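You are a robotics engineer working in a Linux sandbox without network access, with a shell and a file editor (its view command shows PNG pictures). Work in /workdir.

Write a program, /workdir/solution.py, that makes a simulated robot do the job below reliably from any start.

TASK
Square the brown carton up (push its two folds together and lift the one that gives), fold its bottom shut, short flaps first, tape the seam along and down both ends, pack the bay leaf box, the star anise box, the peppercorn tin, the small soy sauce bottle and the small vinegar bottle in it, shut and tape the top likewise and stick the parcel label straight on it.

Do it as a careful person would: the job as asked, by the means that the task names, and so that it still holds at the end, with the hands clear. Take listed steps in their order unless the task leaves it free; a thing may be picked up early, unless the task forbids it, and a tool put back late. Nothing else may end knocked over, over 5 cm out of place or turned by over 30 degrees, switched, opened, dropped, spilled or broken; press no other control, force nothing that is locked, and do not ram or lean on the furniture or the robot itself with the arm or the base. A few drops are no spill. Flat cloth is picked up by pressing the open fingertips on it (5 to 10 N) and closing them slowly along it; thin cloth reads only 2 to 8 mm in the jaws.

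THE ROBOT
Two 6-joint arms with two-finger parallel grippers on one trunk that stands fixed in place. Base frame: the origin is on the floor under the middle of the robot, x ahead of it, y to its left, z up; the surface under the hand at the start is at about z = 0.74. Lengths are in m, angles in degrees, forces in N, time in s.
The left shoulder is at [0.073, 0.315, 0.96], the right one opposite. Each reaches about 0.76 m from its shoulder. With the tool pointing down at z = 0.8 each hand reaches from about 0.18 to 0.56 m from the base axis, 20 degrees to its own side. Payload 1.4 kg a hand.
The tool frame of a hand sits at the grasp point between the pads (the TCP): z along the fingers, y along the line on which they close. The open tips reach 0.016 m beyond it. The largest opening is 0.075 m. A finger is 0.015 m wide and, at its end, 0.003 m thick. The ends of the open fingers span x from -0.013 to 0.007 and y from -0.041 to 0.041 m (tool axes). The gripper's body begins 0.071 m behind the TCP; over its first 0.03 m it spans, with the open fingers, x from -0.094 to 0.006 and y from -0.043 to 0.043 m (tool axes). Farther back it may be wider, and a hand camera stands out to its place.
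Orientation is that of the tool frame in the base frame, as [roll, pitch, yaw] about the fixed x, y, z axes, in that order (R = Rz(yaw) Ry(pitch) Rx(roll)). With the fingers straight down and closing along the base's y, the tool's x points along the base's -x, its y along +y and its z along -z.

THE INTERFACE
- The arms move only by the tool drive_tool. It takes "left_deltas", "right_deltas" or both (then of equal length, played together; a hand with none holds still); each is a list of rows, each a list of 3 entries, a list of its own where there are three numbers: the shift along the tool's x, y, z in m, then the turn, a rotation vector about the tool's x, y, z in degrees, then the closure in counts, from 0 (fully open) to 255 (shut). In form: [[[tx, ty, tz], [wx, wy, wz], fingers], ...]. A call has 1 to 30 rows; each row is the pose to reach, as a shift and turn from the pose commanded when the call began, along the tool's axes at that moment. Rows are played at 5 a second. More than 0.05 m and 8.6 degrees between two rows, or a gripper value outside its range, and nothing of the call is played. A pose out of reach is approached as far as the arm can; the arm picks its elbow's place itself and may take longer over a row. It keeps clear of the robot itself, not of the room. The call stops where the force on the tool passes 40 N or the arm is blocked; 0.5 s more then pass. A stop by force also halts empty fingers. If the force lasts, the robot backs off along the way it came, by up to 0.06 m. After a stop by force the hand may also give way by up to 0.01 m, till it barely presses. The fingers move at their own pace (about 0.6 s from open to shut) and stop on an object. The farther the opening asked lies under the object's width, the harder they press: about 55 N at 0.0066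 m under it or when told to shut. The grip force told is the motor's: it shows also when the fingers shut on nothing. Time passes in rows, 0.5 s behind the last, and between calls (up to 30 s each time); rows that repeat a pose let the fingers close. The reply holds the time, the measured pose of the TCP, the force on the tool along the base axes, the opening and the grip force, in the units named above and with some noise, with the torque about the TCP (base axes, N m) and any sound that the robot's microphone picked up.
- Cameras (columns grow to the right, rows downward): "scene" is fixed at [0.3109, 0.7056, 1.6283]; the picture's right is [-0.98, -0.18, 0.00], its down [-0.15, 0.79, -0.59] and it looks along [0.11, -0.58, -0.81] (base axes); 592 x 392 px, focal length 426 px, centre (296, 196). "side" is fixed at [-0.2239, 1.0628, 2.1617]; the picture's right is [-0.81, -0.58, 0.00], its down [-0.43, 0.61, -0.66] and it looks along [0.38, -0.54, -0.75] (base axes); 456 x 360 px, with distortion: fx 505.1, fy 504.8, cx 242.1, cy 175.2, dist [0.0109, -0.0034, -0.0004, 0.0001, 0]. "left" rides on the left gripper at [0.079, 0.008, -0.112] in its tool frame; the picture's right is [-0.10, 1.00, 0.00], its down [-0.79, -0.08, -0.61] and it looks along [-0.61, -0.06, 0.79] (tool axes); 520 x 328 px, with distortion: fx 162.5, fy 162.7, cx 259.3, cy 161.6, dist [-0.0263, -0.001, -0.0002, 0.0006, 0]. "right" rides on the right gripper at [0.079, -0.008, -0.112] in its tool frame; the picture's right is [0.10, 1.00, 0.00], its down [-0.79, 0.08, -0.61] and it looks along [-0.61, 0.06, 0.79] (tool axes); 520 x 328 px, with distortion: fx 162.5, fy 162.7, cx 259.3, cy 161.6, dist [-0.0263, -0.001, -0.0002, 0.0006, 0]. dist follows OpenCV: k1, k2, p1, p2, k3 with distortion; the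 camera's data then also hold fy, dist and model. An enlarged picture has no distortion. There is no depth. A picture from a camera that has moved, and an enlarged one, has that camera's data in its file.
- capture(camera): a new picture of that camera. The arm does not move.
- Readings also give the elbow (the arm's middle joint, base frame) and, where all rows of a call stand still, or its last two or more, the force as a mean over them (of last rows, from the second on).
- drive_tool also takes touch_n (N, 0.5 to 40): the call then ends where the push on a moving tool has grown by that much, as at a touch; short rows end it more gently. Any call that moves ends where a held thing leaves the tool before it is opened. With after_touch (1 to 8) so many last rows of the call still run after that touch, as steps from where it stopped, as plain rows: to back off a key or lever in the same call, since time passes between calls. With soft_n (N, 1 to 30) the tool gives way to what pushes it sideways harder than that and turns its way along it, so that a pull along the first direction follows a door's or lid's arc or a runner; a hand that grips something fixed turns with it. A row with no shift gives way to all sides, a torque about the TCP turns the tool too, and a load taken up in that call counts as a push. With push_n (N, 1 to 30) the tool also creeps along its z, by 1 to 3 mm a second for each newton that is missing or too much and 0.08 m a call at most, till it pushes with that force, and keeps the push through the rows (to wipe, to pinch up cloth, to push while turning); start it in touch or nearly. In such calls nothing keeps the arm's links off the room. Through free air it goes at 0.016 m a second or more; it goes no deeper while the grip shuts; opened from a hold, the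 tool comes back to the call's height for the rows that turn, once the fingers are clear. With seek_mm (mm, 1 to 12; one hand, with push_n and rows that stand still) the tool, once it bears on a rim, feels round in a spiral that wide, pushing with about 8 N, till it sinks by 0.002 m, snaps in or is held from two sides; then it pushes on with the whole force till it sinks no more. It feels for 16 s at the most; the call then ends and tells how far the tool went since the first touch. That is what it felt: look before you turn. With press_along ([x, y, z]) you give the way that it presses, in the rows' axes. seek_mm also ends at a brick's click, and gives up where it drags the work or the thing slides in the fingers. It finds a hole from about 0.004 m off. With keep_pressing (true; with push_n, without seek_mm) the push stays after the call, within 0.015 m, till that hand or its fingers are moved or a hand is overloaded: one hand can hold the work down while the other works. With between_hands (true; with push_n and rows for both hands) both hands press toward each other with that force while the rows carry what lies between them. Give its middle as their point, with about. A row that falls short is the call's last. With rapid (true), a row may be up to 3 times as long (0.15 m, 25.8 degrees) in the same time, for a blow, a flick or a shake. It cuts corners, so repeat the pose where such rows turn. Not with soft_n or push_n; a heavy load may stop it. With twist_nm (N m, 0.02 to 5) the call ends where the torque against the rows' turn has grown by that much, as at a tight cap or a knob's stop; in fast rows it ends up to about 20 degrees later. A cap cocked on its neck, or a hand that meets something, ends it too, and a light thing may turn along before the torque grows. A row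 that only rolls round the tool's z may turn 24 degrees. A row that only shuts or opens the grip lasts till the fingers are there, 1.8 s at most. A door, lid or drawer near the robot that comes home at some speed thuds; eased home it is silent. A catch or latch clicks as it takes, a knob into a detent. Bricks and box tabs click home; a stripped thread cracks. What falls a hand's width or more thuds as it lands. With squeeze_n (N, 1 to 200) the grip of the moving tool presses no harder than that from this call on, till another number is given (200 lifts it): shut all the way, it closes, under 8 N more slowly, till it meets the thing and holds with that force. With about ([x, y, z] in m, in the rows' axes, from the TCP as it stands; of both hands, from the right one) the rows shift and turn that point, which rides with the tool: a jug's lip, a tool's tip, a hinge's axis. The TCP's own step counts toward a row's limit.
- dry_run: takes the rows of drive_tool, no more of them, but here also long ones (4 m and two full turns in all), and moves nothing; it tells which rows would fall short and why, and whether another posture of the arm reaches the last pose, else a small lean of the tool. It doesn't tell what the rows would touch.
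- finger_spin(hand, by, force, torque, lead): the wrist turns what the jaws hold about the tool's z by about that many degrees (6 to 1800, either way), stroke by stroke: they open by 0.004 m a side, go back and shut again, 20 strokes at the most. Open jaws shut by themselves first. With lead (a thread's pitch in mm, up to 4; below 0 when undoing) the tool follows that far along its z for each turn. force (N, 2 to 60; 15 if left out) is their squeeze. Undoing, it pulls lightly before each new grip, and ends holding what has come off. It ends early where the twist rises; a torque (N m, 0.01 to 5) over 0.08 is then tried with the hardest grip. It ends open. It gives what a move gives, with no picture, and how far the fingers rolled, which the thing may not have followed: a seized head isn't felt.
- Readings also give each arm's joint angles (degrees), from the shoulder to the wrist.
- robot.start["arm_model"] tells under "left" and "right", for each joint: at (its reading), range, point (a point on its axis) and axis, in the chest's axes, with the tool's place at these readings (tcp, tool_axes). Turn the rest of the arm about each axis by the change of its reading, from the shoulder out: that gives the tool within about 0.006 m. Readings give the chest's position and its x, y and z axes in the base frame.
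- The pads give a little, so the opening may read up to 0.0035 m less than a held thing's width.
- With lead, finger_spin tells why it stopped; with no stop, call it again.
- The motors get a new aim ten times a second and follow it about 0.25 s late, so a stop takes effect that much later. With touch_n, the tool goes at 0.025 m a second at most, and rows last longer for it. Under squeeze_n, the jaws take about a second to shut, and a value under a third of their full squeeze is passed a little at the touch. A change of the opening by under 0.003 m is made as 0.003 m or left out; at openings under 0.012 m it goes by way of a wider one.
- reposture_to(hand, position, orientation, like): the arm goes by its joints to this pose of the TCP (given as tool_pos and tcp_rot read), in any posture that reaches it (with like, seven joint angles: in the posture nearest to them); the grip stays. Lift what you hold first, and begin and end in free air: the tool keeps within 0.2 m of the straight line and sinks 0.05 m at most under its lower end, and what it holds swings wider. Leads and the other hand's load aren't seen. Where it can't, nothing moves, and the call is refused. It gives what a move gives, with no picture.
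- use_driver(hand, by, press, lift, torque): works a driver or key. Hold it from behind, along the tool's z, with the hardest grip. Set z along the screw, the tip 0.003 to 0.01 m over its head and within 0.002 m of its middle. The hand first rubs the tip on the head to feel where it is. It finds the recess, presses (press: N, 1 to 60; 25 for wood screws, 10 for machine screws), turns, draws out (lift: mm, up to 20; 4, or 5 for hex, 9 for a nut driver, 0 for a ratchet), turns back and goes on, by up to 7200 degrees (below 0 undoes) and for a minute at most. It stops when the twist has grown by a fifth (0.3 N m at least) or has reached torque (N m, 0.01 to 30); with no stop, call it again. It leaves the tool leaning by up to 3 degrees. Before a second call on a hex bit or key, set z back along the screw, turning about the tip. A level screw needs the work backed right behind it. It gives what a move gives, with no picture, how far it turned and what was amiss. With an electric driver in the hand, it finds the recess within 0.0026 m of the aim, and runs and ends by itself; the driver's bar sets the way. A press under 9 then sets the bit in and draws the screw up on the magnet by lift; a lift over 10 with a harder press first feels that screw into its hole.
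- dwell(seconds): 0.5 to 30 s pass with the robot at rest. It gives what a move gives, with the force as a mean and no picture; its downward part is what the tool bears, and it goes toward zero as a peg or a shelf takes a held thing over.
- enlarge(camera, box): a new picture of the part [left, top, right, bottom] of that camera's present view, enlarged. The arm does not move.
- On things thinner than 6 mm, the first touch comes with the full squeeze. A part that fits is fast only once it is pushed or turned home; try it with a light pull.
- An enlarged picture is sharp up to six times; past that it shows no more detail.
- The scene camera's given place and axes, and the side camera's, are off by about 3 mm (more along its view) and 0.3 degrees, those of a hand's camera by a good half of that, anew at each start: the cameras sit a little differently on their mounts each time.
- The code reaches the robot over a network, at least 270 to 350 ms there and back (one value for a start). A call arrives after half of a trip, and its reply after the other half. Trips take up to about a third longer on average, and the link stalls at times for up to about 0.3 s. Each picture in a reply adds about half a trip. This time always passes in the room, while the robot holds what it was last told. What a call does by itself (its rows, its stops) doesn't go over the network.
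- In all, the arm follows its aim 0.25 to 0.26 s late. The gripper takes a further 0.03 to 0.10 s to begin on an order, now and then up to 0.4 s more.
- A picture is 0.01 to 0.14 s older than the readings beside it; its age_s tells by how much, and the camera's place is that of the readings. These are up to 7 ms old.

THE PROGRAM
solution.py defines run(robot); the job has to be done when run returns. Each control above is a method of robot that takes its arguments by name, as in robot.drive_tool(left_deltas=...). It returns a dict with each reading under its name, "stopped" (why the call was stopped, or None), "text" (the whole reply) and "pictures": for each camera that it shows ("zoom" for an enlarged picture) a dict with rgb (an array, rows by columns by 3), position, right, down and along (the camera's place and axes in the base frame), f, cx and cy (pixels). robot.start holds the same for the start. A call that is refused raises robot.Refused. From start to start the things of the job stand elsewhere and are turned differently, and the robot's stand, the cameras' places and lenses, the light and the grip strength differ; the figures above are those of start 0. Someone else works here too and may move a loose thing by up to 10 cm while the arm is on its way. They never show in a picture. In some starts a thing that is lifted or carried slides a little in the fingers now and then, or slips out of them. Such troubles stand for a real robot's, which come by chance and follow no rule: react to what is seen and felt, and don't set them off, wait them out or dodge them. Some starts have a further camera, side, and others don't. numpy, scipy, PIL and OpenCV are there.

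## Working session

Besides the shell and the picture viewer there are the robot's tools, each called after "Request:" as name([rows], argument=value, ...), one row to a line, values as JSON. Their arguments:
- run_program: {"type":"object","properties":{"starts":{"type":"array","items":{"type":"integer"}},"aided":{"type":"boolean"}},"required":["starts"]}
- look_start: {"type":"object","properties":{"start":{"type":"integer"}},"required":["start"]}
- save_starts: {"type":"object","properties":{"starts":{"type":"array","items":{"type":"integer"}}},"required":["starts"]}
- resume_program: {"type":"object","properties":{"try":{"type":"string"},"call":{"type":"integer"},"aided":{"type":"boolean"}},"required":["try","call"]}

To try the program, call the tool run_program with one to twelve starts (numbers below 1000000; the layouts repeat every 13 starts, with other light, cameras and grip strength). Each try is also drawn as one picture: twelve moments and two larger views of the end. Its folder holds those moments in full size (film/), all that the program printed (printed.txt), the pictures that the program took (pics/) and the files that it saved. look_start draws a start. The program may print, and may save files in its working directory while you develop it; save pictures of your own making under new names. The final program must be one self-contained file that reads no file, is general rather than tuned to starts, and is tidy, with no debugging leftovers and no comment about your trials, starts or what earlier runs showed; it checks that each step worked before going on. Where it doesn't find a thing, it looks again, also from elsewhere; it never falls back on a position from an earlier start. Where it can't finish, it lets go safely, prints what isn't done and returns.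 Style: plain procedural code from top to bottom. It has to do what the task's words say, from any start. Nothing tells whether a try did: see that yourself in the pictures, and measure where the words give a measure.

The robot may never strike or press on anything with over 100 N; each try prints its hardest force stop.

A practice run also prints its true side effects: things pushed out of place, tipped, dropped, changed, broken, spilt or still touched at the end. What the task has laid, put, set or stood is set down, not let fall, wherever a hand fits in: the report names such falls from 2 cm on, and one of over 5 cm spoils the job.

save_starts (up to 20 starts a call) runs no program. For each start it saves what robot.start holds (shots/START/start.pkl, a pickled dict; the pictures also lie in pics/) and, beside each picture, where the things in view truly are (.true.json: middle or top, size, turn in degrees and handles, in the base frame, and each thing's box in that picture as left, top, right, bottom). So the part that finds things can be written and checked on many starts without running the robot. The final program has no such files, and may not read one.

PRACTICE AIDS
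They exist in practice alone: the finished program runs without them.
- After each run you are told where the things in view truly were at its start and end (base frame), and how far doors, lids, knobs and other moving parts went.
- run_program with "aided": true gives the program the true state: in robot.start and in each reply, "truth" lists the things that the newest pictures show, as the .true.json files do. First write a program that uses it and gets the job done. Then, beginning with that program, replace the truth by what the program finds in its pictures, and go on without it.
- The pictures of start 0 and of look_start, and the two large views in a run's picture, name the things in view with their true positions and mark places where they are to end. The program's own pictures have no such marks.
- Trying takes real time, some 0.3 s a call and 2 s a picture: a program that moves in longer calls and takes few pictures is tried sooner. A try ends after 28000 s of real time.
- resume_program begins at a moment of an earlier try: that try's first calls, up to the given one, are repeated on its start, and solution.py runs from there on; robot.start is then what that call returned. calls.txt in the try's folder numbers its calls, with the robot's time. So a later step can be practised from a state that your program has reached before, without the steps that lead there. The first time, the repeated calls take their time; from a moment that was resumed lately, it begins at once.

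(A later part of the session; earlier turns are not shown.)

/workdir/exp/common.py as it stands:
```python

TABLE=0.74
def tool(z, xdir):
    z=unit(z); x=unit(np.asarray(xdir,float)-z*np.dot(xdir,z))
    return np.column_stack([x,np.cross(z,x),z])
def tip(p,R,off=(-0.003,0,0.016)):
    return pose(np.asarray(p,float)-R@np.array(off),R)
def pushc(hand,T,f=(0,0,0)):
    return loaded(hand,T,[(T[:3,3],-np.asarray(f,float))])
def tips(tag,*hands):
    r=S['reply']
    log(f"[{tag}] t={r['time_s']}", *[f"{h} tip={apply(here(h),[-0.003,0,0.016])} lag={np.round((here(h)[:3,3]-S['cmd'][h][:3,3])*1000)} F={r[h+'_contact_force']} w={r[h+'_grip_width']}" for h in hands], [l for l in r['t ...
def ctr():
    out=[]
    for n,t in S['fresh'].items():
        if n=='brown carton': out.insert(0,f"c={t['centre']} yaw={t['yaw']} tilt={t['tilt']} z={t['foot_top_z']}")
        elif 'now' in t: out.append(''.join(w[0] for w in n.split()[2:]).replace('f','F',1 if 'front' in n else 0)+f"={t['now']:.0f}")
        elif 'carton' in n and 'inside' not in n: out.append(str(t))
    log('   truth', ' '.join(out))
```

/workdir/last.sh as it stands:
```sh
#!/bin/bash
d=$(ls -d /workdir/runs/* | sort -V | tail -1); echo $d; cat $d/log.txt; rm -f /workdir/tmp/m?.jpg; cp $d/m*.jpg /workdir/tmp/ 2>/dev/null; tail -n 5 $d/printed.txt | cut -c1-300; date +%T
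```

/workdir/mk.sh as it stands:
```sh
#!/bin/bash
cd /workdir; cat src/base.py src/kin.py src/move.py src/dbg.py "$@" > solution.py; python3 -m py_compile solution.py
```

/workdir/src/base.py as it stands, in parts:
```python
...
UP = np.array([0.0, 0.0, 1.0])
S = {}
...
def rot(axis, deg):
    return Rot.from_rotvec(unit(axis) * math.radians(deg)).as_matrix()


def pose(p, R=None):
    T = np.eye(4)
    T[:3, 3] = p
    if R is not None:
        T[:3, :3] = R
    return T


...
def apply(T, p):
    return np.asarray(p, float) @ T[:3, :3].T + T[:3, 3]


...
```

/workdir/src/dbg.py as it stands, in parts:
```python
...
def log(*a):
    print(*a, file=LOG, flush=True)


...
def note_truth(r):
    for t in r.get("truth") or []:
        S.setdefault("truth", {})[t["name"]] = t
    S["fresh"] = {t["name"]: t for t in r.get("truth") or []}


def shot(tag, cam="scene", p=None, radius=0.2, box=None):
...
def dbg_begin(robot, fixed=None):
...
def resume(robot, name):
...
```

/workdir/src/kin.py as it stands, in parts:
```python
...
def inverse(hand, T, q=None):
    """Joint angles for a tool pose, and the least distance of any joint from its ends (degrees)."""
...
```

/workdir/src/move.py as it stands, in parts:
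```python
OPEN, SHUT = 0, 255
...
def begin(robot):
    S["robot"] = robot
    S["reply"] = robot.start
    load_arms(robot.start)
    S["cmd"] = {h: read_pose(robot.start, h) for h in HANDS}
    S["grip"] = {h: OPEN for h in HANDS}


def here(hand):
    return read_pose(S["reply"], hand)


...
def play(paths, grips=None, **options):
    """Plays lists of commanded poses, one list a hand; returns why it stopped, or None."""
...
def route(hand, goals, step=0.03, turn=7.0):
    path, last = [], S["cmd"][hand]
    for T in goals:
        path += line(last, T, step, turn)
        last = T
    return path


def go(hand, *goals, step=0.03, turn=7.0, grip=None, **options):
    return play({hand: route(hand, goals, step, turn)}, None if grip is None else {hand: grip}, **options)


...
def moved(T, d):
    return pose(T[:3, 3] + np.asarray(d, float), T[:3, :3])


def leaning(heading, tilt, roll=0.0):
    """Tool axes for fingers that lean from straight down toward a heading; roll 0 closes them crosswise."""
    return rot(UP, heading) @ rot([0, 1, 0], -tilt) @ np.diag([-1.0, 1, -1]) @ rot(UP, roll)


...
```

View /workdir/tmp/m0.jpg

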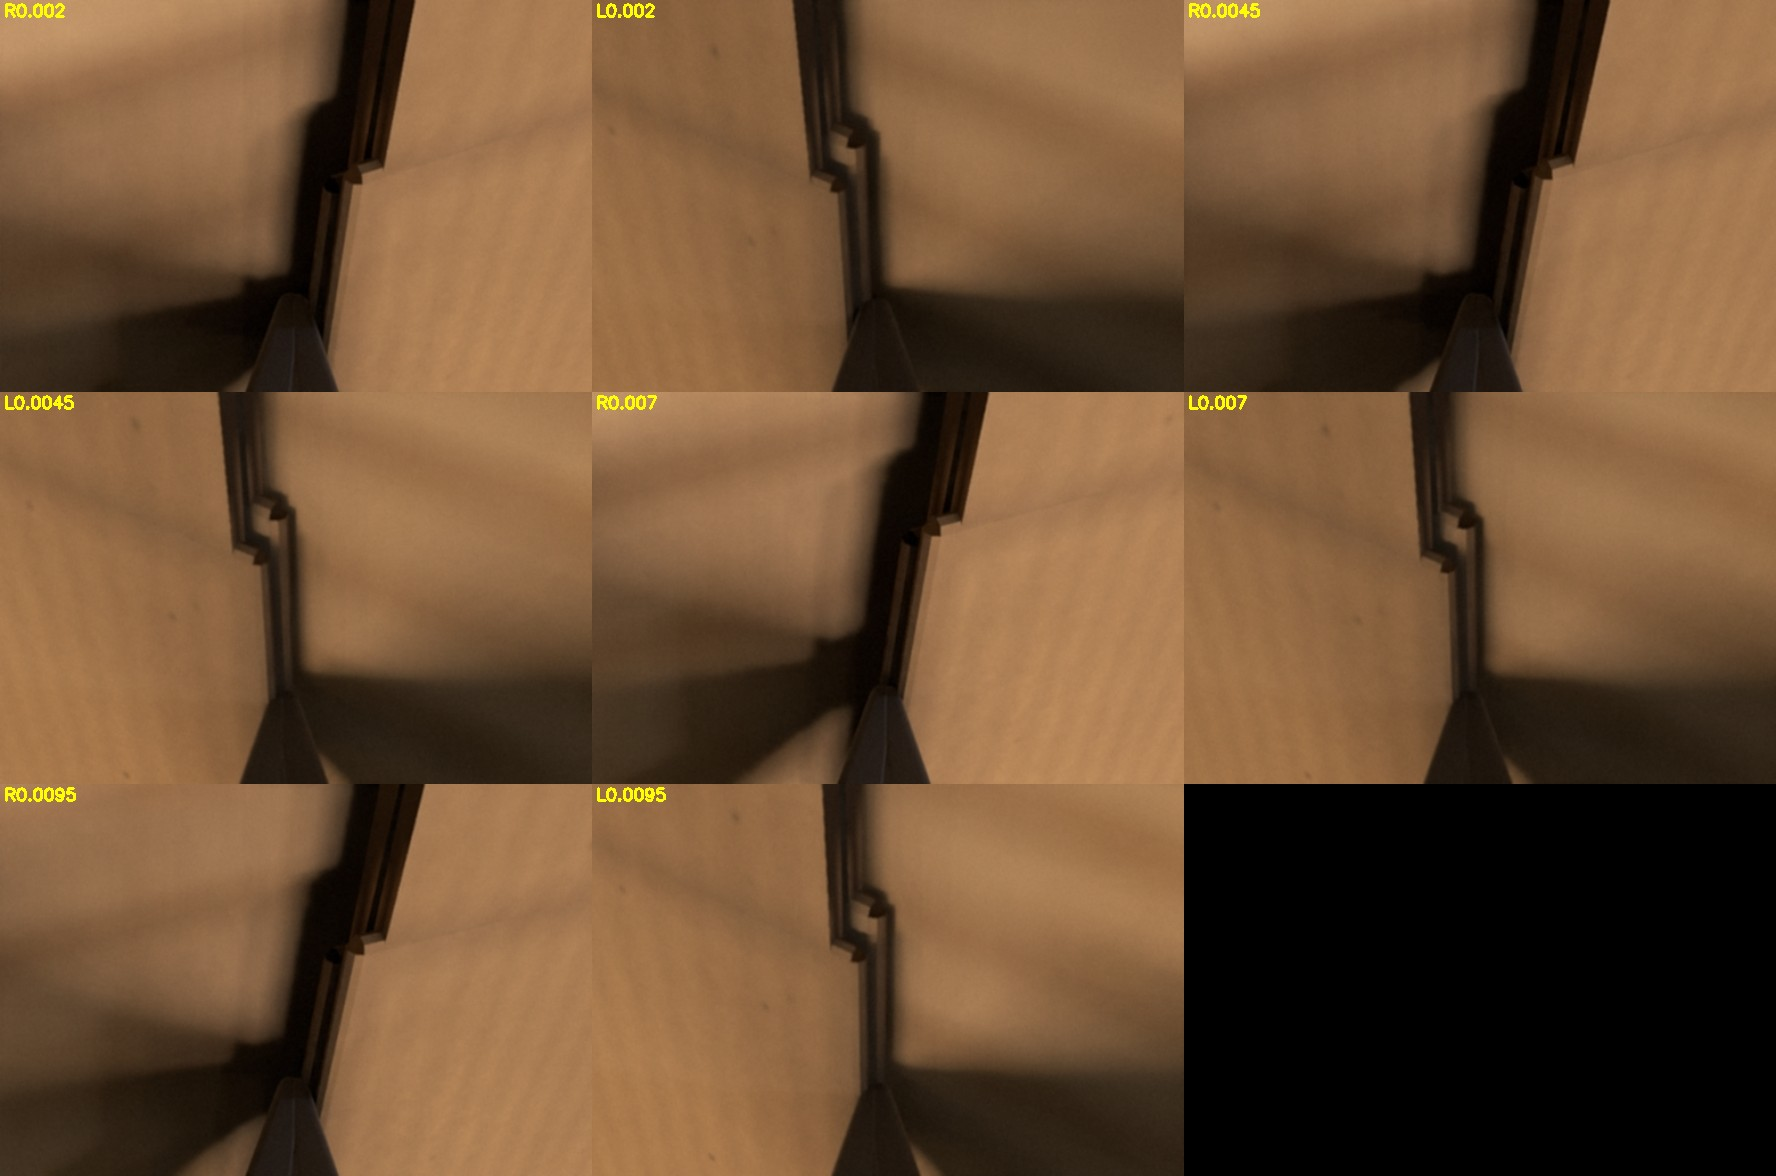

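```bash
cd /workdir
cat > exp/s7.py <<'EOF'

def tipz(h): return apply(here(h),[-0.003,0,0.016])[2]-TABLE
def run(robot):
    begin(robot); dbg_begin(robot)
    U=-0.02
    t=S['truth']['brown carton']
    C=pose([t['centre'][0],t['centre'][1],TABLE],rot(UP,t['yaw']+90)); Rc=C[:3,:3]; S['C']=C
    RL=Rc@tool([0.3,-0.9,-1],[-1,0,0]); RR=Rc@tool([0.3,0.65,-1],[-1,0,0])
    def look(tag):
        shot(tag,'scene',apply(C,[0,-0.0,0.08]),0.22); ctr()
    def L(v,w,a=0): return tip(apply(C,[U,v,w]),rot(Rc[:,0],-a)@RL)
    def R(v,w,a=0): return tip(apply(C,[U,v,w]),rot(Rc[:,0],a*0.3)@RR)
    play({'left':route('left',[L(0.13,0.15),L(0.13,0.03)],0.025),'right':route('right',[R(-0.27,0.15),R(-0.27,0.03)],0.025)},{'left':SHUT,'right':SHUT})
    play({'left':route('left',[L(0.13,0.001)],0.008),'right':route('right',[R(-0.27,-0.002)],0.008)}); tips('down','left','right')
    zl,zr=tipz('left'),tipz('right'); d=C[:3,1]; h=0.008
    play({'left':route('left',[L(0.125,zl+0.002),L(0.104,zl)],0.005),'right':route('right',[R(-0.272,zr+h+0.003),R(-0.266,zr+h+0.003)],0.005)})
    for k in range(3):
        log('h',tipz('right')-zr)
        go('right',moved(S['cmd']['right'],0.006*d+UP*(zr+h-tipz('right'))))
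    log('h',tipz('right')-zr); tips('touch','left','right')
    TL,TR=here('left'),here('right')
    play({'left':route('left',[pushc('left',TL,-6*d-2*UP)],0.005),'right':route('right',[pushc('right',TR,7*d)],0.005)})
    for f in (13,18,24):
        play({'right':route('right',[pushc('right',moved(TR,0.035*UP+0.002*d),f*d-0.05*f*UP)],0.008),'left':route('left',[pushc('left',TL,-0.85*f*d-2*UP)],0.008)})
        note_truth(robot.capture(camera='side'))
        th=180-S['truth']['brown carton back wall']['now']; log('f',f,th)
        if th>5: break
    last=15
    def arc(a): return pose(TR[:3,3]+0.15*(1-math.cos(math.radians(a)))*d+(0.15*math.sin(math.radians(a))-0.005-0.012*min(a,90)/90)*UP,rot(Rc[:,0],min(a,70)*0.3)@TR[:3,:3])
    for th in (40,60,75,90,105,120,135):
        A=np.arange(last+2.5,th+1,2.5); last=th
        path=[pushc('right',arc(a),max(3,8-a*0.05)*(d*math.cos(math.radians(min(a,40)*0.6))-UP*math.sin(math.radians(min(a,40)*0.6)))) for a in A]
        lpath=[pushc('left',tip(apply(TL,[-0.003,0,0.016]),rot(Rc[:,0],-np.clip(a-60,0,12))@TL[:3,:3]),-4*d-3*UP) for a in A]
        play({'right':path,'left':lpath}); tips(f'th{th}','left','right')
        look(f'th{th}')
    play({'right':[arc(a) for a in np.arange(130,15,-5)]}); look('back')
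    robot.dwell(seconds=10); look('10 s later')
EOF
./mk.sh src/gun0.py exp/common.py exp/s7.py
```

```text
(no output)
```

Request:
run_program(starts=[0], aided=true)

```text
start 0: the program ran to its end; ended at 58 s after 29 calls; force stops 0; side effects: none; picture: runs/019_start0/film.png
truly, at the start (base frame, m): brown carton middle [0.419, 0.047, 0.742], turned -91.0 degrees; bay leaf box middle [0.67, 0.404, 0.76], turned 139.0 degrees; brown carton inside top [0.375, 0.048, 0.818], turned -91.0 degrees; star anise box middle [0.585, 0.306, 0.764], turned 139.0 degrees; peppercorn tin middle [0.497, 0.33, 0.772], turned 139.0 degrees; small soy sauce bottle middle [0.633, 0.49, 0.784], turned 139.0 degrees; small vinegar bottle middle [0.564, 0.41, 0.784], turned 139.0 degrees; parcel label middle [0.461, -0.459, 0.815], turned -94.0 degrees; label feeder middle [0.487, -0.461, 0.777], turned -94.0 degrees; red tape gun middle [0.469, -0.287, 0.769], turned -4.0 degrees; brown carton right bottom flap middle [0.33, -0.136, 0.744], turned to -0.0 degrees (shut 90.0, open 0.0); brown carton back bottom flap middle [0.327, -0.101, 0.751], turned to 0.0 degrees (shut 90.0, open 0.0); brown carton back wall middle [0.416, -0.103, 0.751], turned to 178.0 degrees (shut 90.0, open 0.0); brown carton back top flap middle [0.504, -0.105, 0.751], turned to 0.0 degrees (shut 90.0, open 0.0)
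truly, at the end (base frame, m): brown carton middle [0.439, 0.036, 0.742], turned -93.0 degrees; bay leaf box middle [0.67, 0.404, 0.76], turned 139.0 degrees; brown carton inside top [0.395, 0.038, 0.818], turned -93.0 degrees; star anise box middle [0.585, 0.306, 0.764], turned 139.0 degrees; peppercorn tin middle [0.497, 0.33, 0.772], turned 139.0 degrees; small soy sauce bottle middle [0.633, 0.49, 0.784], turned 139.0 degrees; small vinegar bottle middle [0.564, 0.41, 0.784], turned 139.0 degrees; parcel label middle [0.461, -0.459, 0.815], turned -94.0 degrees; brown carton left bottom flap middle [0.358, 0.108, 0.806], turned to 0.0 degrees (shut 90.0, open 0.0); brown carton left wall middle [0.443, 0.104, 0.806], turned to 55.0 degrees (shut 90.0, open 0.0); brown carton right wall middle [0.432, -0.119, 0.804], turned to 55.0 degrees (shut 90.0, open 0.0); brown carton right bottom flap middle [0.347, -0.115, 0.804], turned to 0.0 degrees (shut 90.0, open 0.0); brown carton front bottom flap middle [0.351, 0.04, 0.742], turned to -0.0 degrees (shut 90.0, open 0.0); red tape gun middle [0.469, -0.287, 0.769], turned -4.0 degrees; brown carton right top flap middle [0.517, -0.123, 0.804], turned to 0.0 degrees (shut 90.0, open 0.0); brown carton left top flap middle [0.527, 0.1, 0.806], turned to 0.0 degrees (shut 90.0, open 0.0)
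truly, parts that move: brown carton right bottom flap turns from 90 (shut) to 0 (open) degrees: -0 at the start, -0 to -0 on the way, 0 at the end; brown carton back bottom flap turns from 90 (shut) to 0 (open) degrees: 0 at the start, 0 to 0 on the way, 0 at the end; brown carton back wall turns from 90 (shut) to 0 (open) degrees: 178 at the start, 45 to 178 on the way, 125 at the end; brown carton back top flap turns from 90 (shut) to 0 (open) degrees: 0 at the start, 0 to 0 on the way, 0 at the end; brown carton left wall turns from 90 (shut) to 0 (open) degrees: 2 at the start, 2 to 135 on the way, 55 at the end; brown carton left bottom flap turns from 90 (shut) to 0 (open) degrees: 0 at the start, 0 to 0 on the way, 0 at the end; brown carton left top flap turns from 90 (shut) to 0 (open) degrees: 0 at the start, 0 to 0 on the way, 0 at the end; brown carton front bottom flap turns from 90 (shut) to 0 (open) degrees: 0 at the start, 0 to 0 on the way, -0 at the end
```

```bash
cd /workdir && ./last.sh
```

```text
/workdir/runs/019_start0
[down] t=7.0 left tip=[0.4034 0.1787 0.7497] lag=[2. 1. 9.] F=[-2.2, 0.9, 5.2] w=0.0 right tip=[ 0.3957 -0.2244  0.7427] lag=[ 1. -2.  5.] F=[-2.2, -0.3, 3.6] w=0.0 
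h 0.0066968486659783055
h 0.007781743962484988
h 0.007291522611931001
h 0.007775734211955432
[touch] t=12.9 left tip=[0.403  0.1559 0.7509] lag=[2. 5. 1.] F=[2.2, 3.7, 1.9] w=0.0 right tip=[ 0.3953 -0.2146  0.7505] lag=[  1. -13.  -5.] F=[3.6, -5.0, -0.9] w=0.0 
f 13 3.9000000000000057
f 18 15.300000000000011
[th40] t=22.7 left tip=[0.4027 0.1574 0.7506] lag=[8. 9. 3.] F=[-2.2, 3.2, 3.2] w=0.0 right tip=[ 0.3945 -0.1918  0.8215] lag=[  7. -26. -16.] F=[1.4, -6.7, -1.7] w=0.0 
   truth c=[0.418, 0.047, 0.742] yaw=-91.0 tilt=0 z=[0.74, 0.743] lw=31 lbf=0 rbf=-0 bw=149 ltf=0 bbf=0 Fbf=0
[th60] t=25.8 left tip=[0.4028 0.1575 0.7506] lag=[8. 9. 3.] F=[-1.8, 4.8, 3.6] w=0.0 right tip=[ 0.3964 -0.1359  0.8761] lag=[ 6. -8.  6.] F=[2.2, -6.8, 5.1] w=0.0 
   truth c=[0.419, 0.047, 0.742] yaw=-90.0 tilt=0 z=[0.74, 0.745] lw=61 lbf=0 rbf=-0 bw=119 ltf=0 bbf=0 Fbf=0 Ftf=0
[th75] t=28.5 left tip=[0.4012 0.1601 0.7506] lag=[6. 9. 5.] F=[-1.0, 6.6, 4.3] w=0.0 right tip=[ 0.3964 -0.0945  0.8937] lag=[ 5. -2. 10.] F=[-0.2, -4.1, 3.4] w=0.0 
   truth c=[0.419, 0.048, 0.742] yaw=-90.0 tilt=0 z=[0.74, 0.745] lw=78 lbf=0 rbf=-0 ltf=0 bw=102 bbf=0 Fbf=0 Ftf=0
[th90] t=31.2 left tip=[0.4011 0.1601 0.7507] lag=[6. 9. 5.] F=[-1.0, 4.7, 6.0] w=0.0 right tip=[ 0.3966 -0.0549  0.8998] lag=[ 3. -0. 13.] F=[-0.5, -2.2, 3.5] w=0.0 
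   truth c=[0.42, 0.047, 0.743] yaw=-91.0 tilt=1 z=[0.74, 0.746] lw=92 lbf=0 rbf=-0 bw=88 ltf=0 bbf=0 Fbf=0 Ftf=0
[th105] t=33.9 left tip=[0.4011 0.1601 0.7507] lag=[6. 9. 5.] F=[-1.9, 5.1, 5.3] w=0.0 right tip=[ 0.3969 -0.0159  0.8955] lag=[ 2.  1. 14.] F=[-2.4, -2.5, 3.7] w=0.0 
   truth c=[0.42, 0.047, 0.743] yaw=-91.0 tilt=1 z=[0.74, 0.747] lw=107 lbf=0 rbf=-0 ltf=0 bw=73 bbf=0 rtf=-0 Fbf=0
[th120] t=36.5 left tip=[0.4012 0.1599 0.7507] lag=[6. 9. 5.] F=[-1.3, 4.5, 4.4] w=0.0 right tip=[0.3978 0.0171 0.8767] lag=[ 2. -2. 10.] F=[-2.0, -4.1, 1.9] w=0.0 
   truth c=[0.421, 0.035, 0.748] yaw=-90.0 tilt=3 z=[0.74, 0.755] lw=128 rw=128 lbf=0 rbf=-0 ltf=0 bw=52 rtf=-0 bbf=0
[th135] t=39.2 left tip=[0.4026 0.1642 0.751 ] lag=[ 7. 14.  5.] F=[-0.8, 10.0, 1.6] w=0.0 right tip=[0.4091 0.0319 0.8669] lag=[ 13. -19.  23.] F=[-6.9, -19.3, 12.6] w=0.0 
   truth c=[0.432, 0.037, 0.75] yaw=-87.0 tilt=4 z=[0.74, 0.76] lw=135 rw=135 lbf=0 rbf=-0 bw=45 ltf=0 Fbf=0 rtf=-0
   truth c=[0.439, 0.036, 0.742] yaw=-93.0 tilt=0 z=[0.74, 0.743] lbf=0 lw=55 rbf=0 Fbf=0 ltf=0 bw=125 bbf=0
   truth c=[0.439, 0.036, 0.742] yaw=-93.0 tilt=0 z=[0.74, 0.743] lbf=0 lw=55 rbf=0 Fbf=-0 ltf=0 bw=125 bbf=0
12:41:28
```

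View /workdir/tmp/m0.jpg

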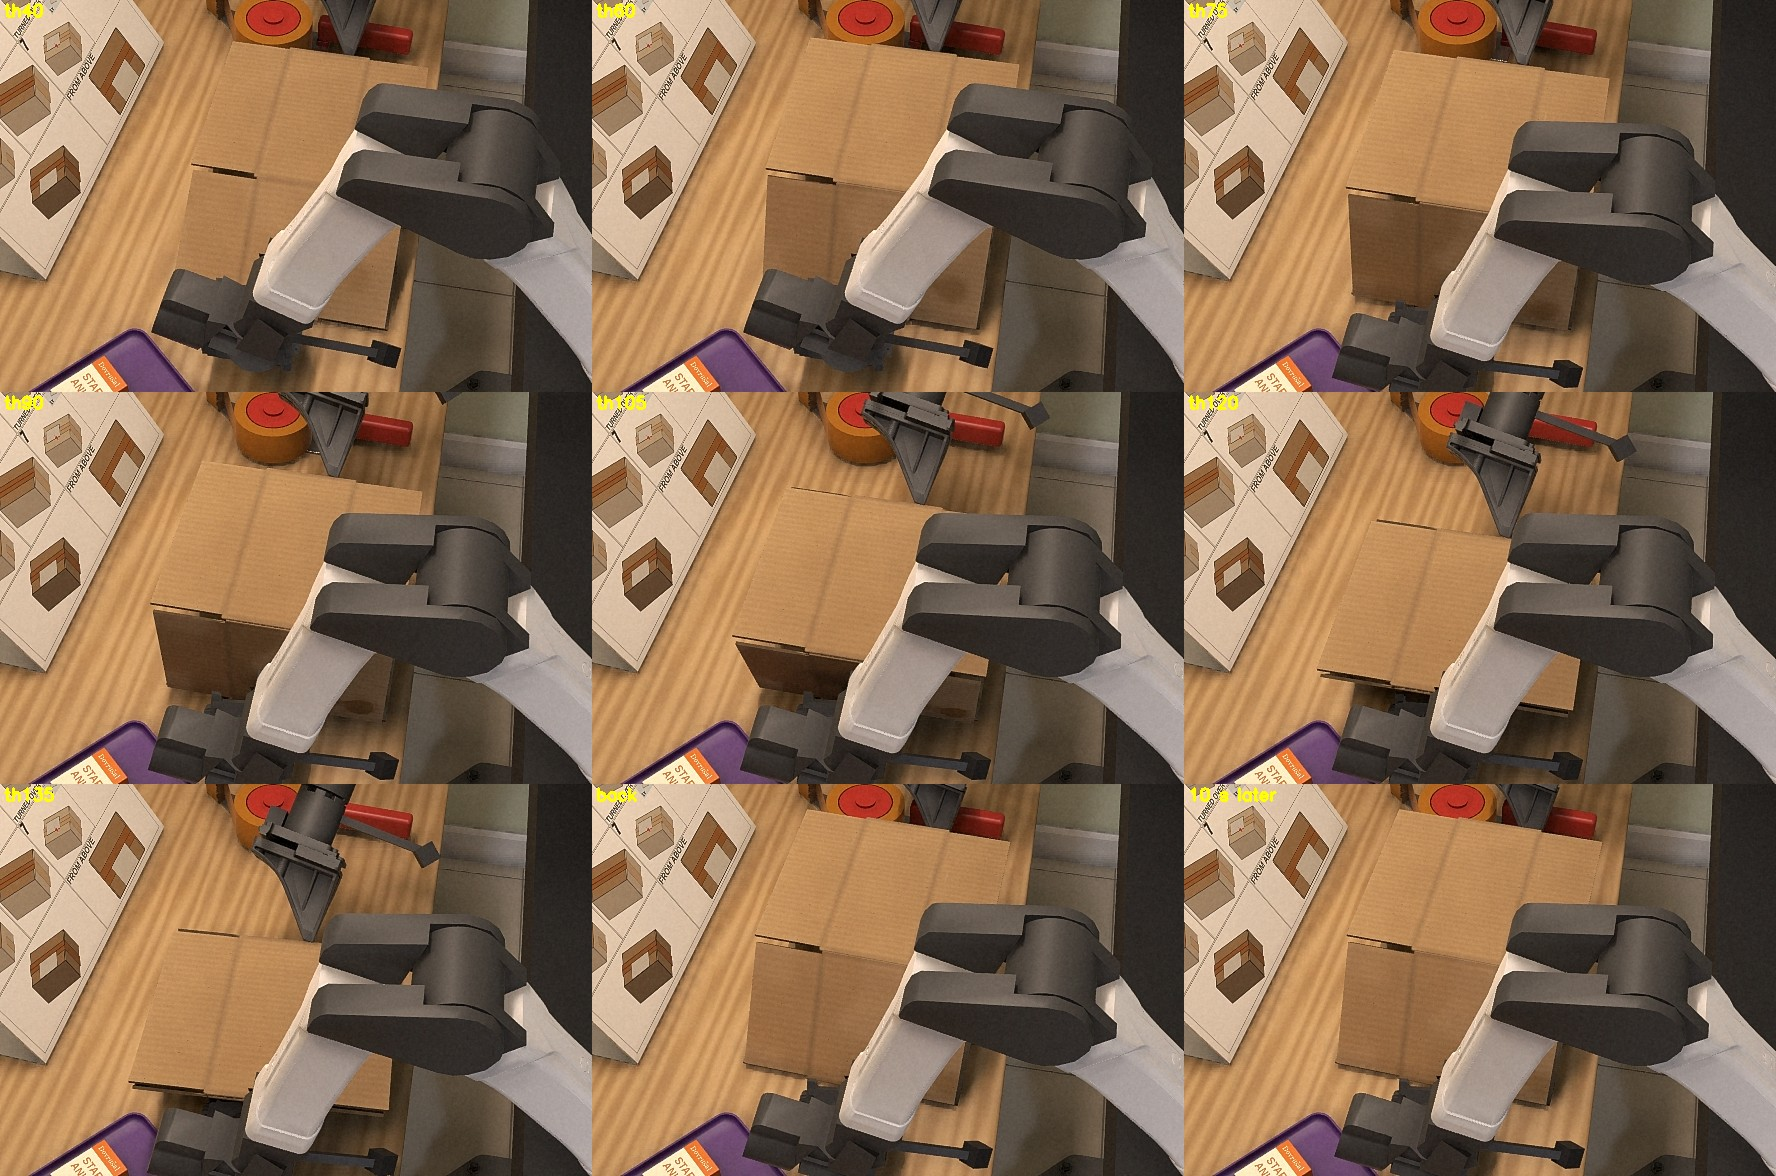

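```bash
cd /workdir
cat runs/019_start0/calls.txt | tr '\n' ';'; cat > exp/f1.py <<'EOF'

def run(robot):
    resume(robot,'019_start0')
    C=pose([0.42,0.047,TABLE],rot(UP,-1)); Rc=C[:3,:3]; d=C[:3,1]
    def look(tag,cam='scene'):
        shot(tag,cam,apply(C,[-0.03,-0.0,0.08]),0.2); ctr()
    TL=here('left')
    go('left',moved(TL,0.02*d+0.01*UP),moved(TL,0.05*d+0.08*UP),step=0.015); look('left off')
    def F(g,r=0.052):
        c,s=math.cos(math.radians(g)),math.sin(math.radians(g))
        p=np.array([-0.047,0.11-0.005,0.09])+r*np.array([-c,-s,0])+0.006*np.array([-s,c,0])
        return tip(apply(C,p),Rc@leaning(np.interp(g,[0,90,130],[-55,-40,-22]),np.interp(g,[0,90],[55,70])))
    for g in (-20,0,45,90,130): log(g,inverse('left',F(g)))
    go('left',F(-25))
    last=-25
    for g in (30,60,90,125):
        play({'left':[F(a) for a in np.arange(last+5,g+1,5)]}); last=g; tips(f'g{g}','left','right'); look(f'g{g}')
    shot('L','left')
    play({'left':[F(a) for a in np.arange(120,20,-10)]}); look('back')
    robot.dwell(seconds=10); look('10 s later')
EOF
./mk.sh src/gun0.py exp/common.py exp/f1.py
```

```text
1 5.0 s drive_tool;2 7.0 s drive_tool;3 9.5 s drive_tool;4 10.7 s drive_tool;5 11.8 s drive_tool;6 12.9 s drive_tool;7 14.4 s drive_tool;8 16.6 s drive_tool;9 17.0 s capture;10 18.8 s drive_tool;11 19.2 s capture;12 22.7 s drive_tool;13 23.1 s enlarge;14 25.8 s drive_tool;15 26.2 s enlarge;16 28.5 s drive_tool;17 28.9 s enlarge;18 31.2 s drive_tool;19 31.6 s enlarge;20 33.9 s drive_tool;21 34.3 s enlarge;22 36.5 s drive_tool;23 36.9 s enlarge;24 39.2 s drive_tool;25 39.5 s enlarge;26 45.4 s drive_tool;27 45.8 s enlarge;28 57.0 s dwell;29 57.3 s enlarge;
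```

Request:
resume_program(try="019_start0", call=19, aided=true)

```text
start 0: the program ran to its end; ended at 66 s after 16 calls; force stops 0; side effects: padala carton back is still touched; padala carton left bottom is still touched; padala carton right bottom is still touched; padala carton back bottom is still touched; picture: runs/020_start0/film.png
truly, at the start (base frame, m): brown carton middle [0.419, 0.047, 0.742], turned -91.0 degrees; bay leaf box middle [0.67, 0.404, 0.76], turned 139.0 degrees; brown carton inside top [0.375, 0.048, 0.818], turned -91.0 degrees; star anise box middle [0.585, 0.306, 0.764], turned 139.0 degrees; peppercorn tin middle [0.497, 0.33, 0.772], turned 139.0 degrees; small soy sauce bottle middle [0.633, 0.49, 0.784], turned 139.0 degrees; small vinegar bottle middle [0.564, 0.41, 0.784], turned 139.0 degrees; parcel label middle [0.461, -0.459, 0.815], turned -94.0 degrees; label feeder middle [0.487, -0.461, 0.777], turned -94.0 degrees; red tape gun middle [0.469, -0.287, 0.769], turned -4.0 degrees; brown carton right bottom flap middle [0.33, -0.136, 0.744], turned to -0.0 degrees (shut 90.0, open 0.0); brown carton back bottom flap middle [0.327, -0.101, 0.751], turned to 0.0 degrees (shut 90.0, open 0.0); brown carton back wall middle [0.416, -0.103, 0.751], turned to 178.0 degrees (shut 90.0, open 0.0); brown carton back top flap middle [0.504, -0.105, 0.751], turned to 0.0 degrees (shut 90.0, open 0.0)
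truly, at the end (base frame, m): brown carton middle [0.441, 0.044, 0.742], turned -77.0 degrees; bay leaf box middle [0.67, 0.404, 0.76], turned 139.0 degrees; brown carton inside top [0.397, 0.034, 0.819], turned -77.0 degrees; star anise box middle [0.585, 0.306, 0.764], turned 139.0 degrees; peppercorn tin middle [0.497, 0.33, 0.772], turned 139.0 degrees; small soy sauce bottle middle [0.633, 0.49, 0.784], turned 139.0 degrees; small vinegar bottle middle [0.564, 0.41, 0.784], turned 139.0 degrees; parcel label middle [0.461, -0.459, 0.815], turned -94.0 degrees; brown carton left bottom flap middle [0.332, 0.137, 0.818], turned to 2.8 degrees (shut 90.0, open 0.0); brown carton right bottom flap middle [0.381, -0.08, 0.818], turned to -0.5 degrees (shut 90.0, open 0.0); brown carton left wall middle [0.415, 0.158, 0.819], turned to 93.7 degrees (shut 90.0, open 0.0); brown carton right wall middle [0.463, -0.061, 0.819], turned to 93.7 degrees (shut 90.0, open 0.0); brown carton back bottom flap middle [0.351, 0.034, 0.895], turned to 0.2 degrees (shut 90.0, open 0.0); brown carton back wall middle [0.438, 0.053, 0.895], turned to 86.3 degrees (shut 90.0, open 0.0); brown carton front bottom flap middle [0.354, 0.024, 0.742], turned to 1.2 degrees (shut 90.0, open 0.0); brown carton right top flap middle [0.546, -0.042, 0.819], turned to -0.0 degrees (shut 90.0, open 0.0)
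truly, parts that move: brown carton right bottom flap turns from 90 (shut) to 0 (open) degrees: -0 at the start, -0.5 to -0 on the way, -0.5 at the end; brown carton back bottom flap turns from 90 (shut) to 0 (open) degrees: 0 at the start, 0 to 2.8 on the way, 0.2 at the end; brown carton back wall turns from 90 (shut) to 0 (open) degrees: 178 at the start, 86.3 to 178 on the way, 86.3 at the end; brown carton back top flap turns from 90 (shut) to 0 (open) degrees: 0 at the start, 0 to 0 on the way, 0 at the end; brown carton left wall turns from 90 (shut) to 0 (open) degrees: 2 at the start, 2 to 93.7 on the way, 93.7 at the end; brown carton left bottom flap turns from 90 (shut) to 0 (open) degrees: 0 at the start, 0 to 9.2 on the way, 2.8 at the end; brown carton left top flap turns from 90 (shut) to 0 (open) degrees: 0 at the start, 0 to 0 on the way, 0 at the end; brown carton front bottom flap turns from 90 (shut) to 0 (open) degrees: 0 at the start, 0 to 1.2 on the way, 1.2 at the end
```

```bash
cd /workdir && ./last.sh
```

```text
/workdir/runs/020_start0
resumed at 31.6 state of 31.2
   truth c=[0.419, 0.048, 0.742] yaw=-90.0 tilt=0 z=[0.74, 0.743] lw=92 lbf=0 rbf=-0 ltf=0 bw=88 bbf=0 btf=0 Fbf=0
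-20 (array([  5.3849,  -5.3408, 161.5704, -18.4093,  50.7178, -34.9475]), 13.429597102069721)
0 (array([ 10.5923,  -5.9234, 163.0264, -22.1761,  54.3132, -30.1973]), 11.973574276881038)
45 (array([ 21.9899,   4.0905, 168.8462, -52.7476,  66.6747, -12.9752]), 6.15379454233485)
90 (array([ 26.8988,  20.5828, 166.3785, -76.3907,  76.7632,  -4.9147]), 8.621454160413776)
130 (array([ 33.2849,  22.3458, 160.6762, -72.7217,  99.6565,   3.5475]), 14.323834213412596)
[g30] t=41.4 left tip=[0.3303 0.1496 0.8255] lag=[ 3. 16. -4.] F=[-2.3, 10.5, 5.9] w=0.0 right tip=[ 0.402  -0.0606  0.8997] lag=[ 8. -6. 13.] F=[0.7, -7.1, 4.1] w=0.0 
   truth c=[0.422, 0.049, 0.742] yaw=-88.0 tilt=0 z=[0.74, 0.743] lbf=7 lw=89 rbf=-0 bw=91 bbf=3 Fbf=0 btf=0 ltf=0
[g60] t=44.1 left tip=[0.3437 0.1406 0.8169] lag=[ -0.  28. -12.] F=[-3.9, 14.0, 7.3] w=0.0 right tip=[ 0.4147 -0.0679  0.9004] lag=[ 20. -12.  14.] F=[-0.2, -8.3, 5.1] w=0.0 
   truth c=[0.432, 0.047, 0.742] yaw=-85.0 tilt=0 z=[0.74, 0.743] lbf=9 lw=88 rbf=-0 bw=92 bbf=3 Fbf=0 ltf=0 btf=0
[g90] t=46.8 left tip=[0.3639 0.1365 0.8126] lag=[ -5.  34. -16.] F=[-7.2, 14.6, 8.8] w=0.0 right tip=[ 0.4243 -0.0724  0.9016] lag=[ 29. -17.  15.] F=[0.7, -9.1, 5.0] w=0.0 
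   truth c=[0.446, 0.04, 0.742] yaw=-85.0 tilt=0 z=[0.74, 0.743] lbf=8 lw=88 rbf=-0 bw=92 bbf=3 Fbf=0 ltf=0 btf=0
[g125] t=49.7 left tip=[0.3923 0.1418 0.813 ] lag=[ -7.  34. -16.] F=[-5.9, 14.3, -1.6] w=0.0 right tip=[ 0.4326 -0.0803  0.9002] lag=[ 37. -24.  13.] F=[1.4, -12.1, 4.6] w=0.0 
   truth c=[0.467, 0.048, 0.742] yaw=-89.0 tilt=0 z=[0.74, 0.743] lbf=7 lw=81 rbf=-0 Fbf=0 bw=99 bbf=2 ltf=0 btf=0
   truth c=[0.441, 0.044, 0.742] yaw=-77.0 tilt=0 z=[0.74, 0.744] lbf=3 rbf=-0 lw=93 rw=93 bbf=0 bw=87 Fbf=1 rtf=-0
   truth c=[0.441, 0.044, 0.742] yaw=-77.0 tilt=0 z=[0.74, 0.744] lbf=3 rbf=-0 lw=94 rw=94 bbf=0 bw=86 Fbf=1 rtf=-0
12:44:48
```

View /workdir/tmp/m0.jpg

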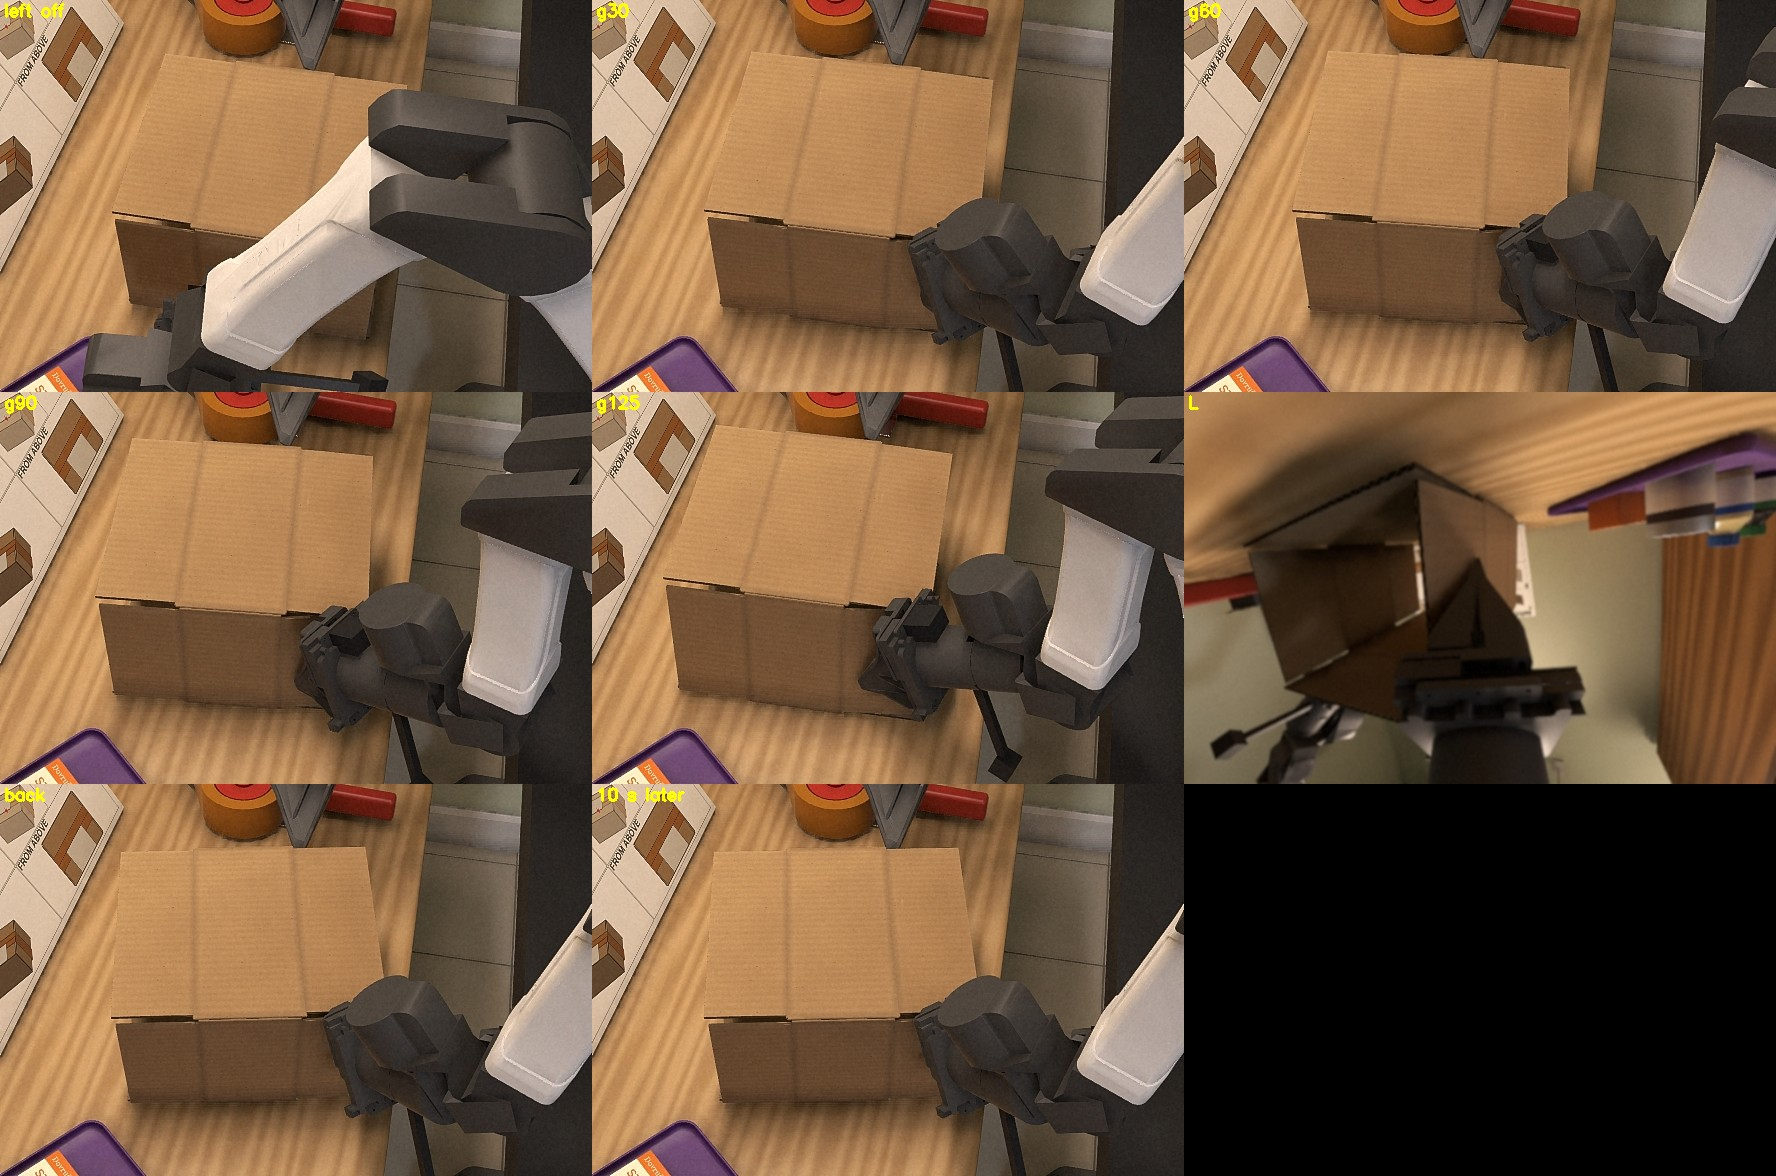

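```bash
cd /workdir && cat > exp/f2.py <<'EOF'

def run(robot):
    resume(robot,'019_start0')
    C=pose([0.42,0.047,TABLE],rot(UP,-1)); Rc=C[:3,:3]; d=C[:3,1]
    def look(tag):
        note_truth(robot.capture(camera='scene')); log(tag,S['truth']['brown carton left wall']['now'],S['truth']['brown carton']['centre'],S['truth']['brown carton']['tilt'])
    RR=Rc@tool([0.3,0.65,-1],[-1,0,0]); TR=tip([0.3953,-0.2146,0.7505],RR)
    def arc(a): return pose(TR[:3,3]+0.15*(1-math.cos(math.radians(a)))*d+(0.15*math.sin(math.radians(a))-0.005-0.012*min(a,90)/90)*UP,rot(Rc[:,0],min(a,70)*0.3)@TR[:3,:3])
    look('begin')
    for hold in (30,90,1):
        for k in range(0,hold,30): robot.dwell(seconds=min(30,hold))
        look(f'held {hold}')
        play({'right':[arc(a) for a in np.arange(115,35,-5)]}); look('back')
        robot.dwell(seconds=10); look('10 s later')
        play({'right':[arc(a) for a in np.arange(40,121,2.5)]}); look('again')
EOF
./mk.sh src/gun0.py exp/common.py exp/f2.py
```

```text
(no output)
```

Request:
resume_program(try="019_start0", call=23, aided=true)

```text
start 0: the program ran to its end; ended at 240 s after 30 calls; force stops 0; side effects: padala carton right is still touched; padala carton left is still touched; picture: runs/021_start0/film.png
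truly, at the start (base frame, m): brown carton middle [0.419, 0.047, 0.742], turned -91.0 degrees; bay leaf box middle [0.67, 0.404, 0.76], turned 139.0 degrees; brown carton inside top [0.375, 0.048, 0.818], turned -91.0 degrees; star anise box middle [0.585, 0.306, 0.764], turned 139.0 degrees; peppercorn tin middle [0.497, 0.33, 0.772], turned 139.0 degrees; small soy sauce bottle middle [0.633, 0.49, 0.784], turned 139.0 degrees; small vinegar bottle middle [0.564, 0.41, 0.784], turned 139.0 degrees; parcel label middle [0.461, -0.459, 0.815], turned -94.0 degrees; label feeder middle [0.487, -0.461, 0.777], turned -94.0 degrees; red tape gun middle [0.469, -0.287, 0.769], turned -4.0 degrees; brown carton right bottom flap middle [0.33, -0.136, 0.744], turned to -0.0 degrees (shut 90.0, open 0.0); brown carton back bottom flap middle [0.327, -0.101, 0.751], turned to 0.0 degrees (shut 90.0, open 0.0); brown carton back wall middle [0.416, -0.103, 0.751], turned to 178.0 degrees (shut 90.0, open 0.0); brown carton back top flap middle [0.504, -0.105, 0.751], turned to 0.0 degrees (shut 90.0, open 0.0)
truly, at the end (base frame, m): brown carton middle [0.43, 0.023, 0.748], turned -89.0 degrees; bay leaf box middle [0.67, 0.404, 0.76], turned 139.0 degrees; brown carton inside top [0.386, 0.018, 0.824], turned -89.0 degrees; star anise box middle [0.585, 0.306, 0.764], turned 139.0 degrees; peppercorn tin middle [0.497, 0.33, 0.772], turned 139.0 degrees; small soy sauce bottle middle [0.633, 0.49, 0.784], turned 139.0 degrees; small vinegar bottle middle [0.564, 0.41, 0.784], turned 139.0 degrees; parcel label middle [0.461, -0.459, 0.815], turned -94.0 degrees; brown carton left wall middle [0.427, 0.182, 0.813], turned to 131.7 degrees (shut 90.0, open 0.0);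 brown carton right wall middle [0.432, -0.041, 0.803], turned to 131.7 degrees (shut 90.0, open 0.0); brown carton right bottom flap middle [0.347, -0.043, 0.803], turned to 0.0 degrees (shut 90.0, open 0.0); brown carton left bottom flap middle [0.342, 0.18, 0.813], turned to -0.0 degrees (shut 90.0, open 0.0); brown carton back wall middle [0.428, 0.117, 0.868], turned to 48.3 degrees (shut 90.0, open 0.0); brown carton left top flap middle [0.512, 0.183, 0.813], turned to -0.0 degrees (shut 90.0, open 0.0); brown carton front bottom flap middle [0.341, 0.021, 0.748], turned to 0.0 degrees (shut 90.0, open 0.0); brown carton right top flap middle [0.517, -0.039, 0.803], turned to 0.0 degrees (shut 90.0, open 0.0)
truly, parts that move: brown carton right bottom flap turns from 90 (shut) to 0 (open) degrees: -0 at the start, -0 to -0 on the way, 0 at the end; brown carton back bottom flap turns from 90 (shut) to 0 (open) degrees: 0 at the start, 0 to 0 on the way, 0 at the end; brown carton back wall turns from 90 (shut) to 0 (open) degrees: 178 at the start, 46.7 to 178 on the way, 48.3 at the end; brown carton back top flap turns from 90 (shut) to 0 (open) degrees: 0 at the start, 0 to 0 on the way, 0 at the end; brown carton left wall turns from 90 (shut) to 0 (open) degrees: 92.3 at the start, 77.1 to 133.3 on the way, 131.7 at the end; brown carton right wall turns from 90 (shut) to 0 (open) degrees: 92.3 at the start, 77.1 to 133.3 on the way, 131.7 at the end; brown carton left bottom flap turns from 90 (shut) to 0 (open) degrees: 0 at the start, 0 to 0 on the way, -0 at the end; brown carton left top flap turns from 90 (shut) to 0 (open) degrees: 0 at the start, 0 to 0 on the way, -0 at the end
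```

```bash
cd /workdir && ./last.sh
```

```text
/workdir/runs/021_start0
resumed at 36.9 state of 36.5
begin 128.3 [0.421, 0.035, 0.748] 3
held 30 129.4 [0.421, 0.033, 0.748] 3
back 77.1 [0.421, 0.033, 0.742] 0
10 s later 77.1 [0.421, 0.033, 0.742] 0
again 132.2 [0.424, 0.023, 0.748] 3
held 90 133.3 [0.424, 0.023, 0.748] 3
back 90.1 [0.423, 0.033, 0.742] 0
10 s later 90.1 [0.423, 0.033, 0.742] 0
again 131.4 [0.427, 0.023, 0.747] 3
held 1 131.5 [0.427, 0.023, 0.748] 3
back 90.1 [0.426, 0.033, 0.742] 0
10 s later 90.1 [0.426, 0.033, 0.742] 0
again 131.7 [0.43, 0.023, 0.748] 3
12:49:34
```

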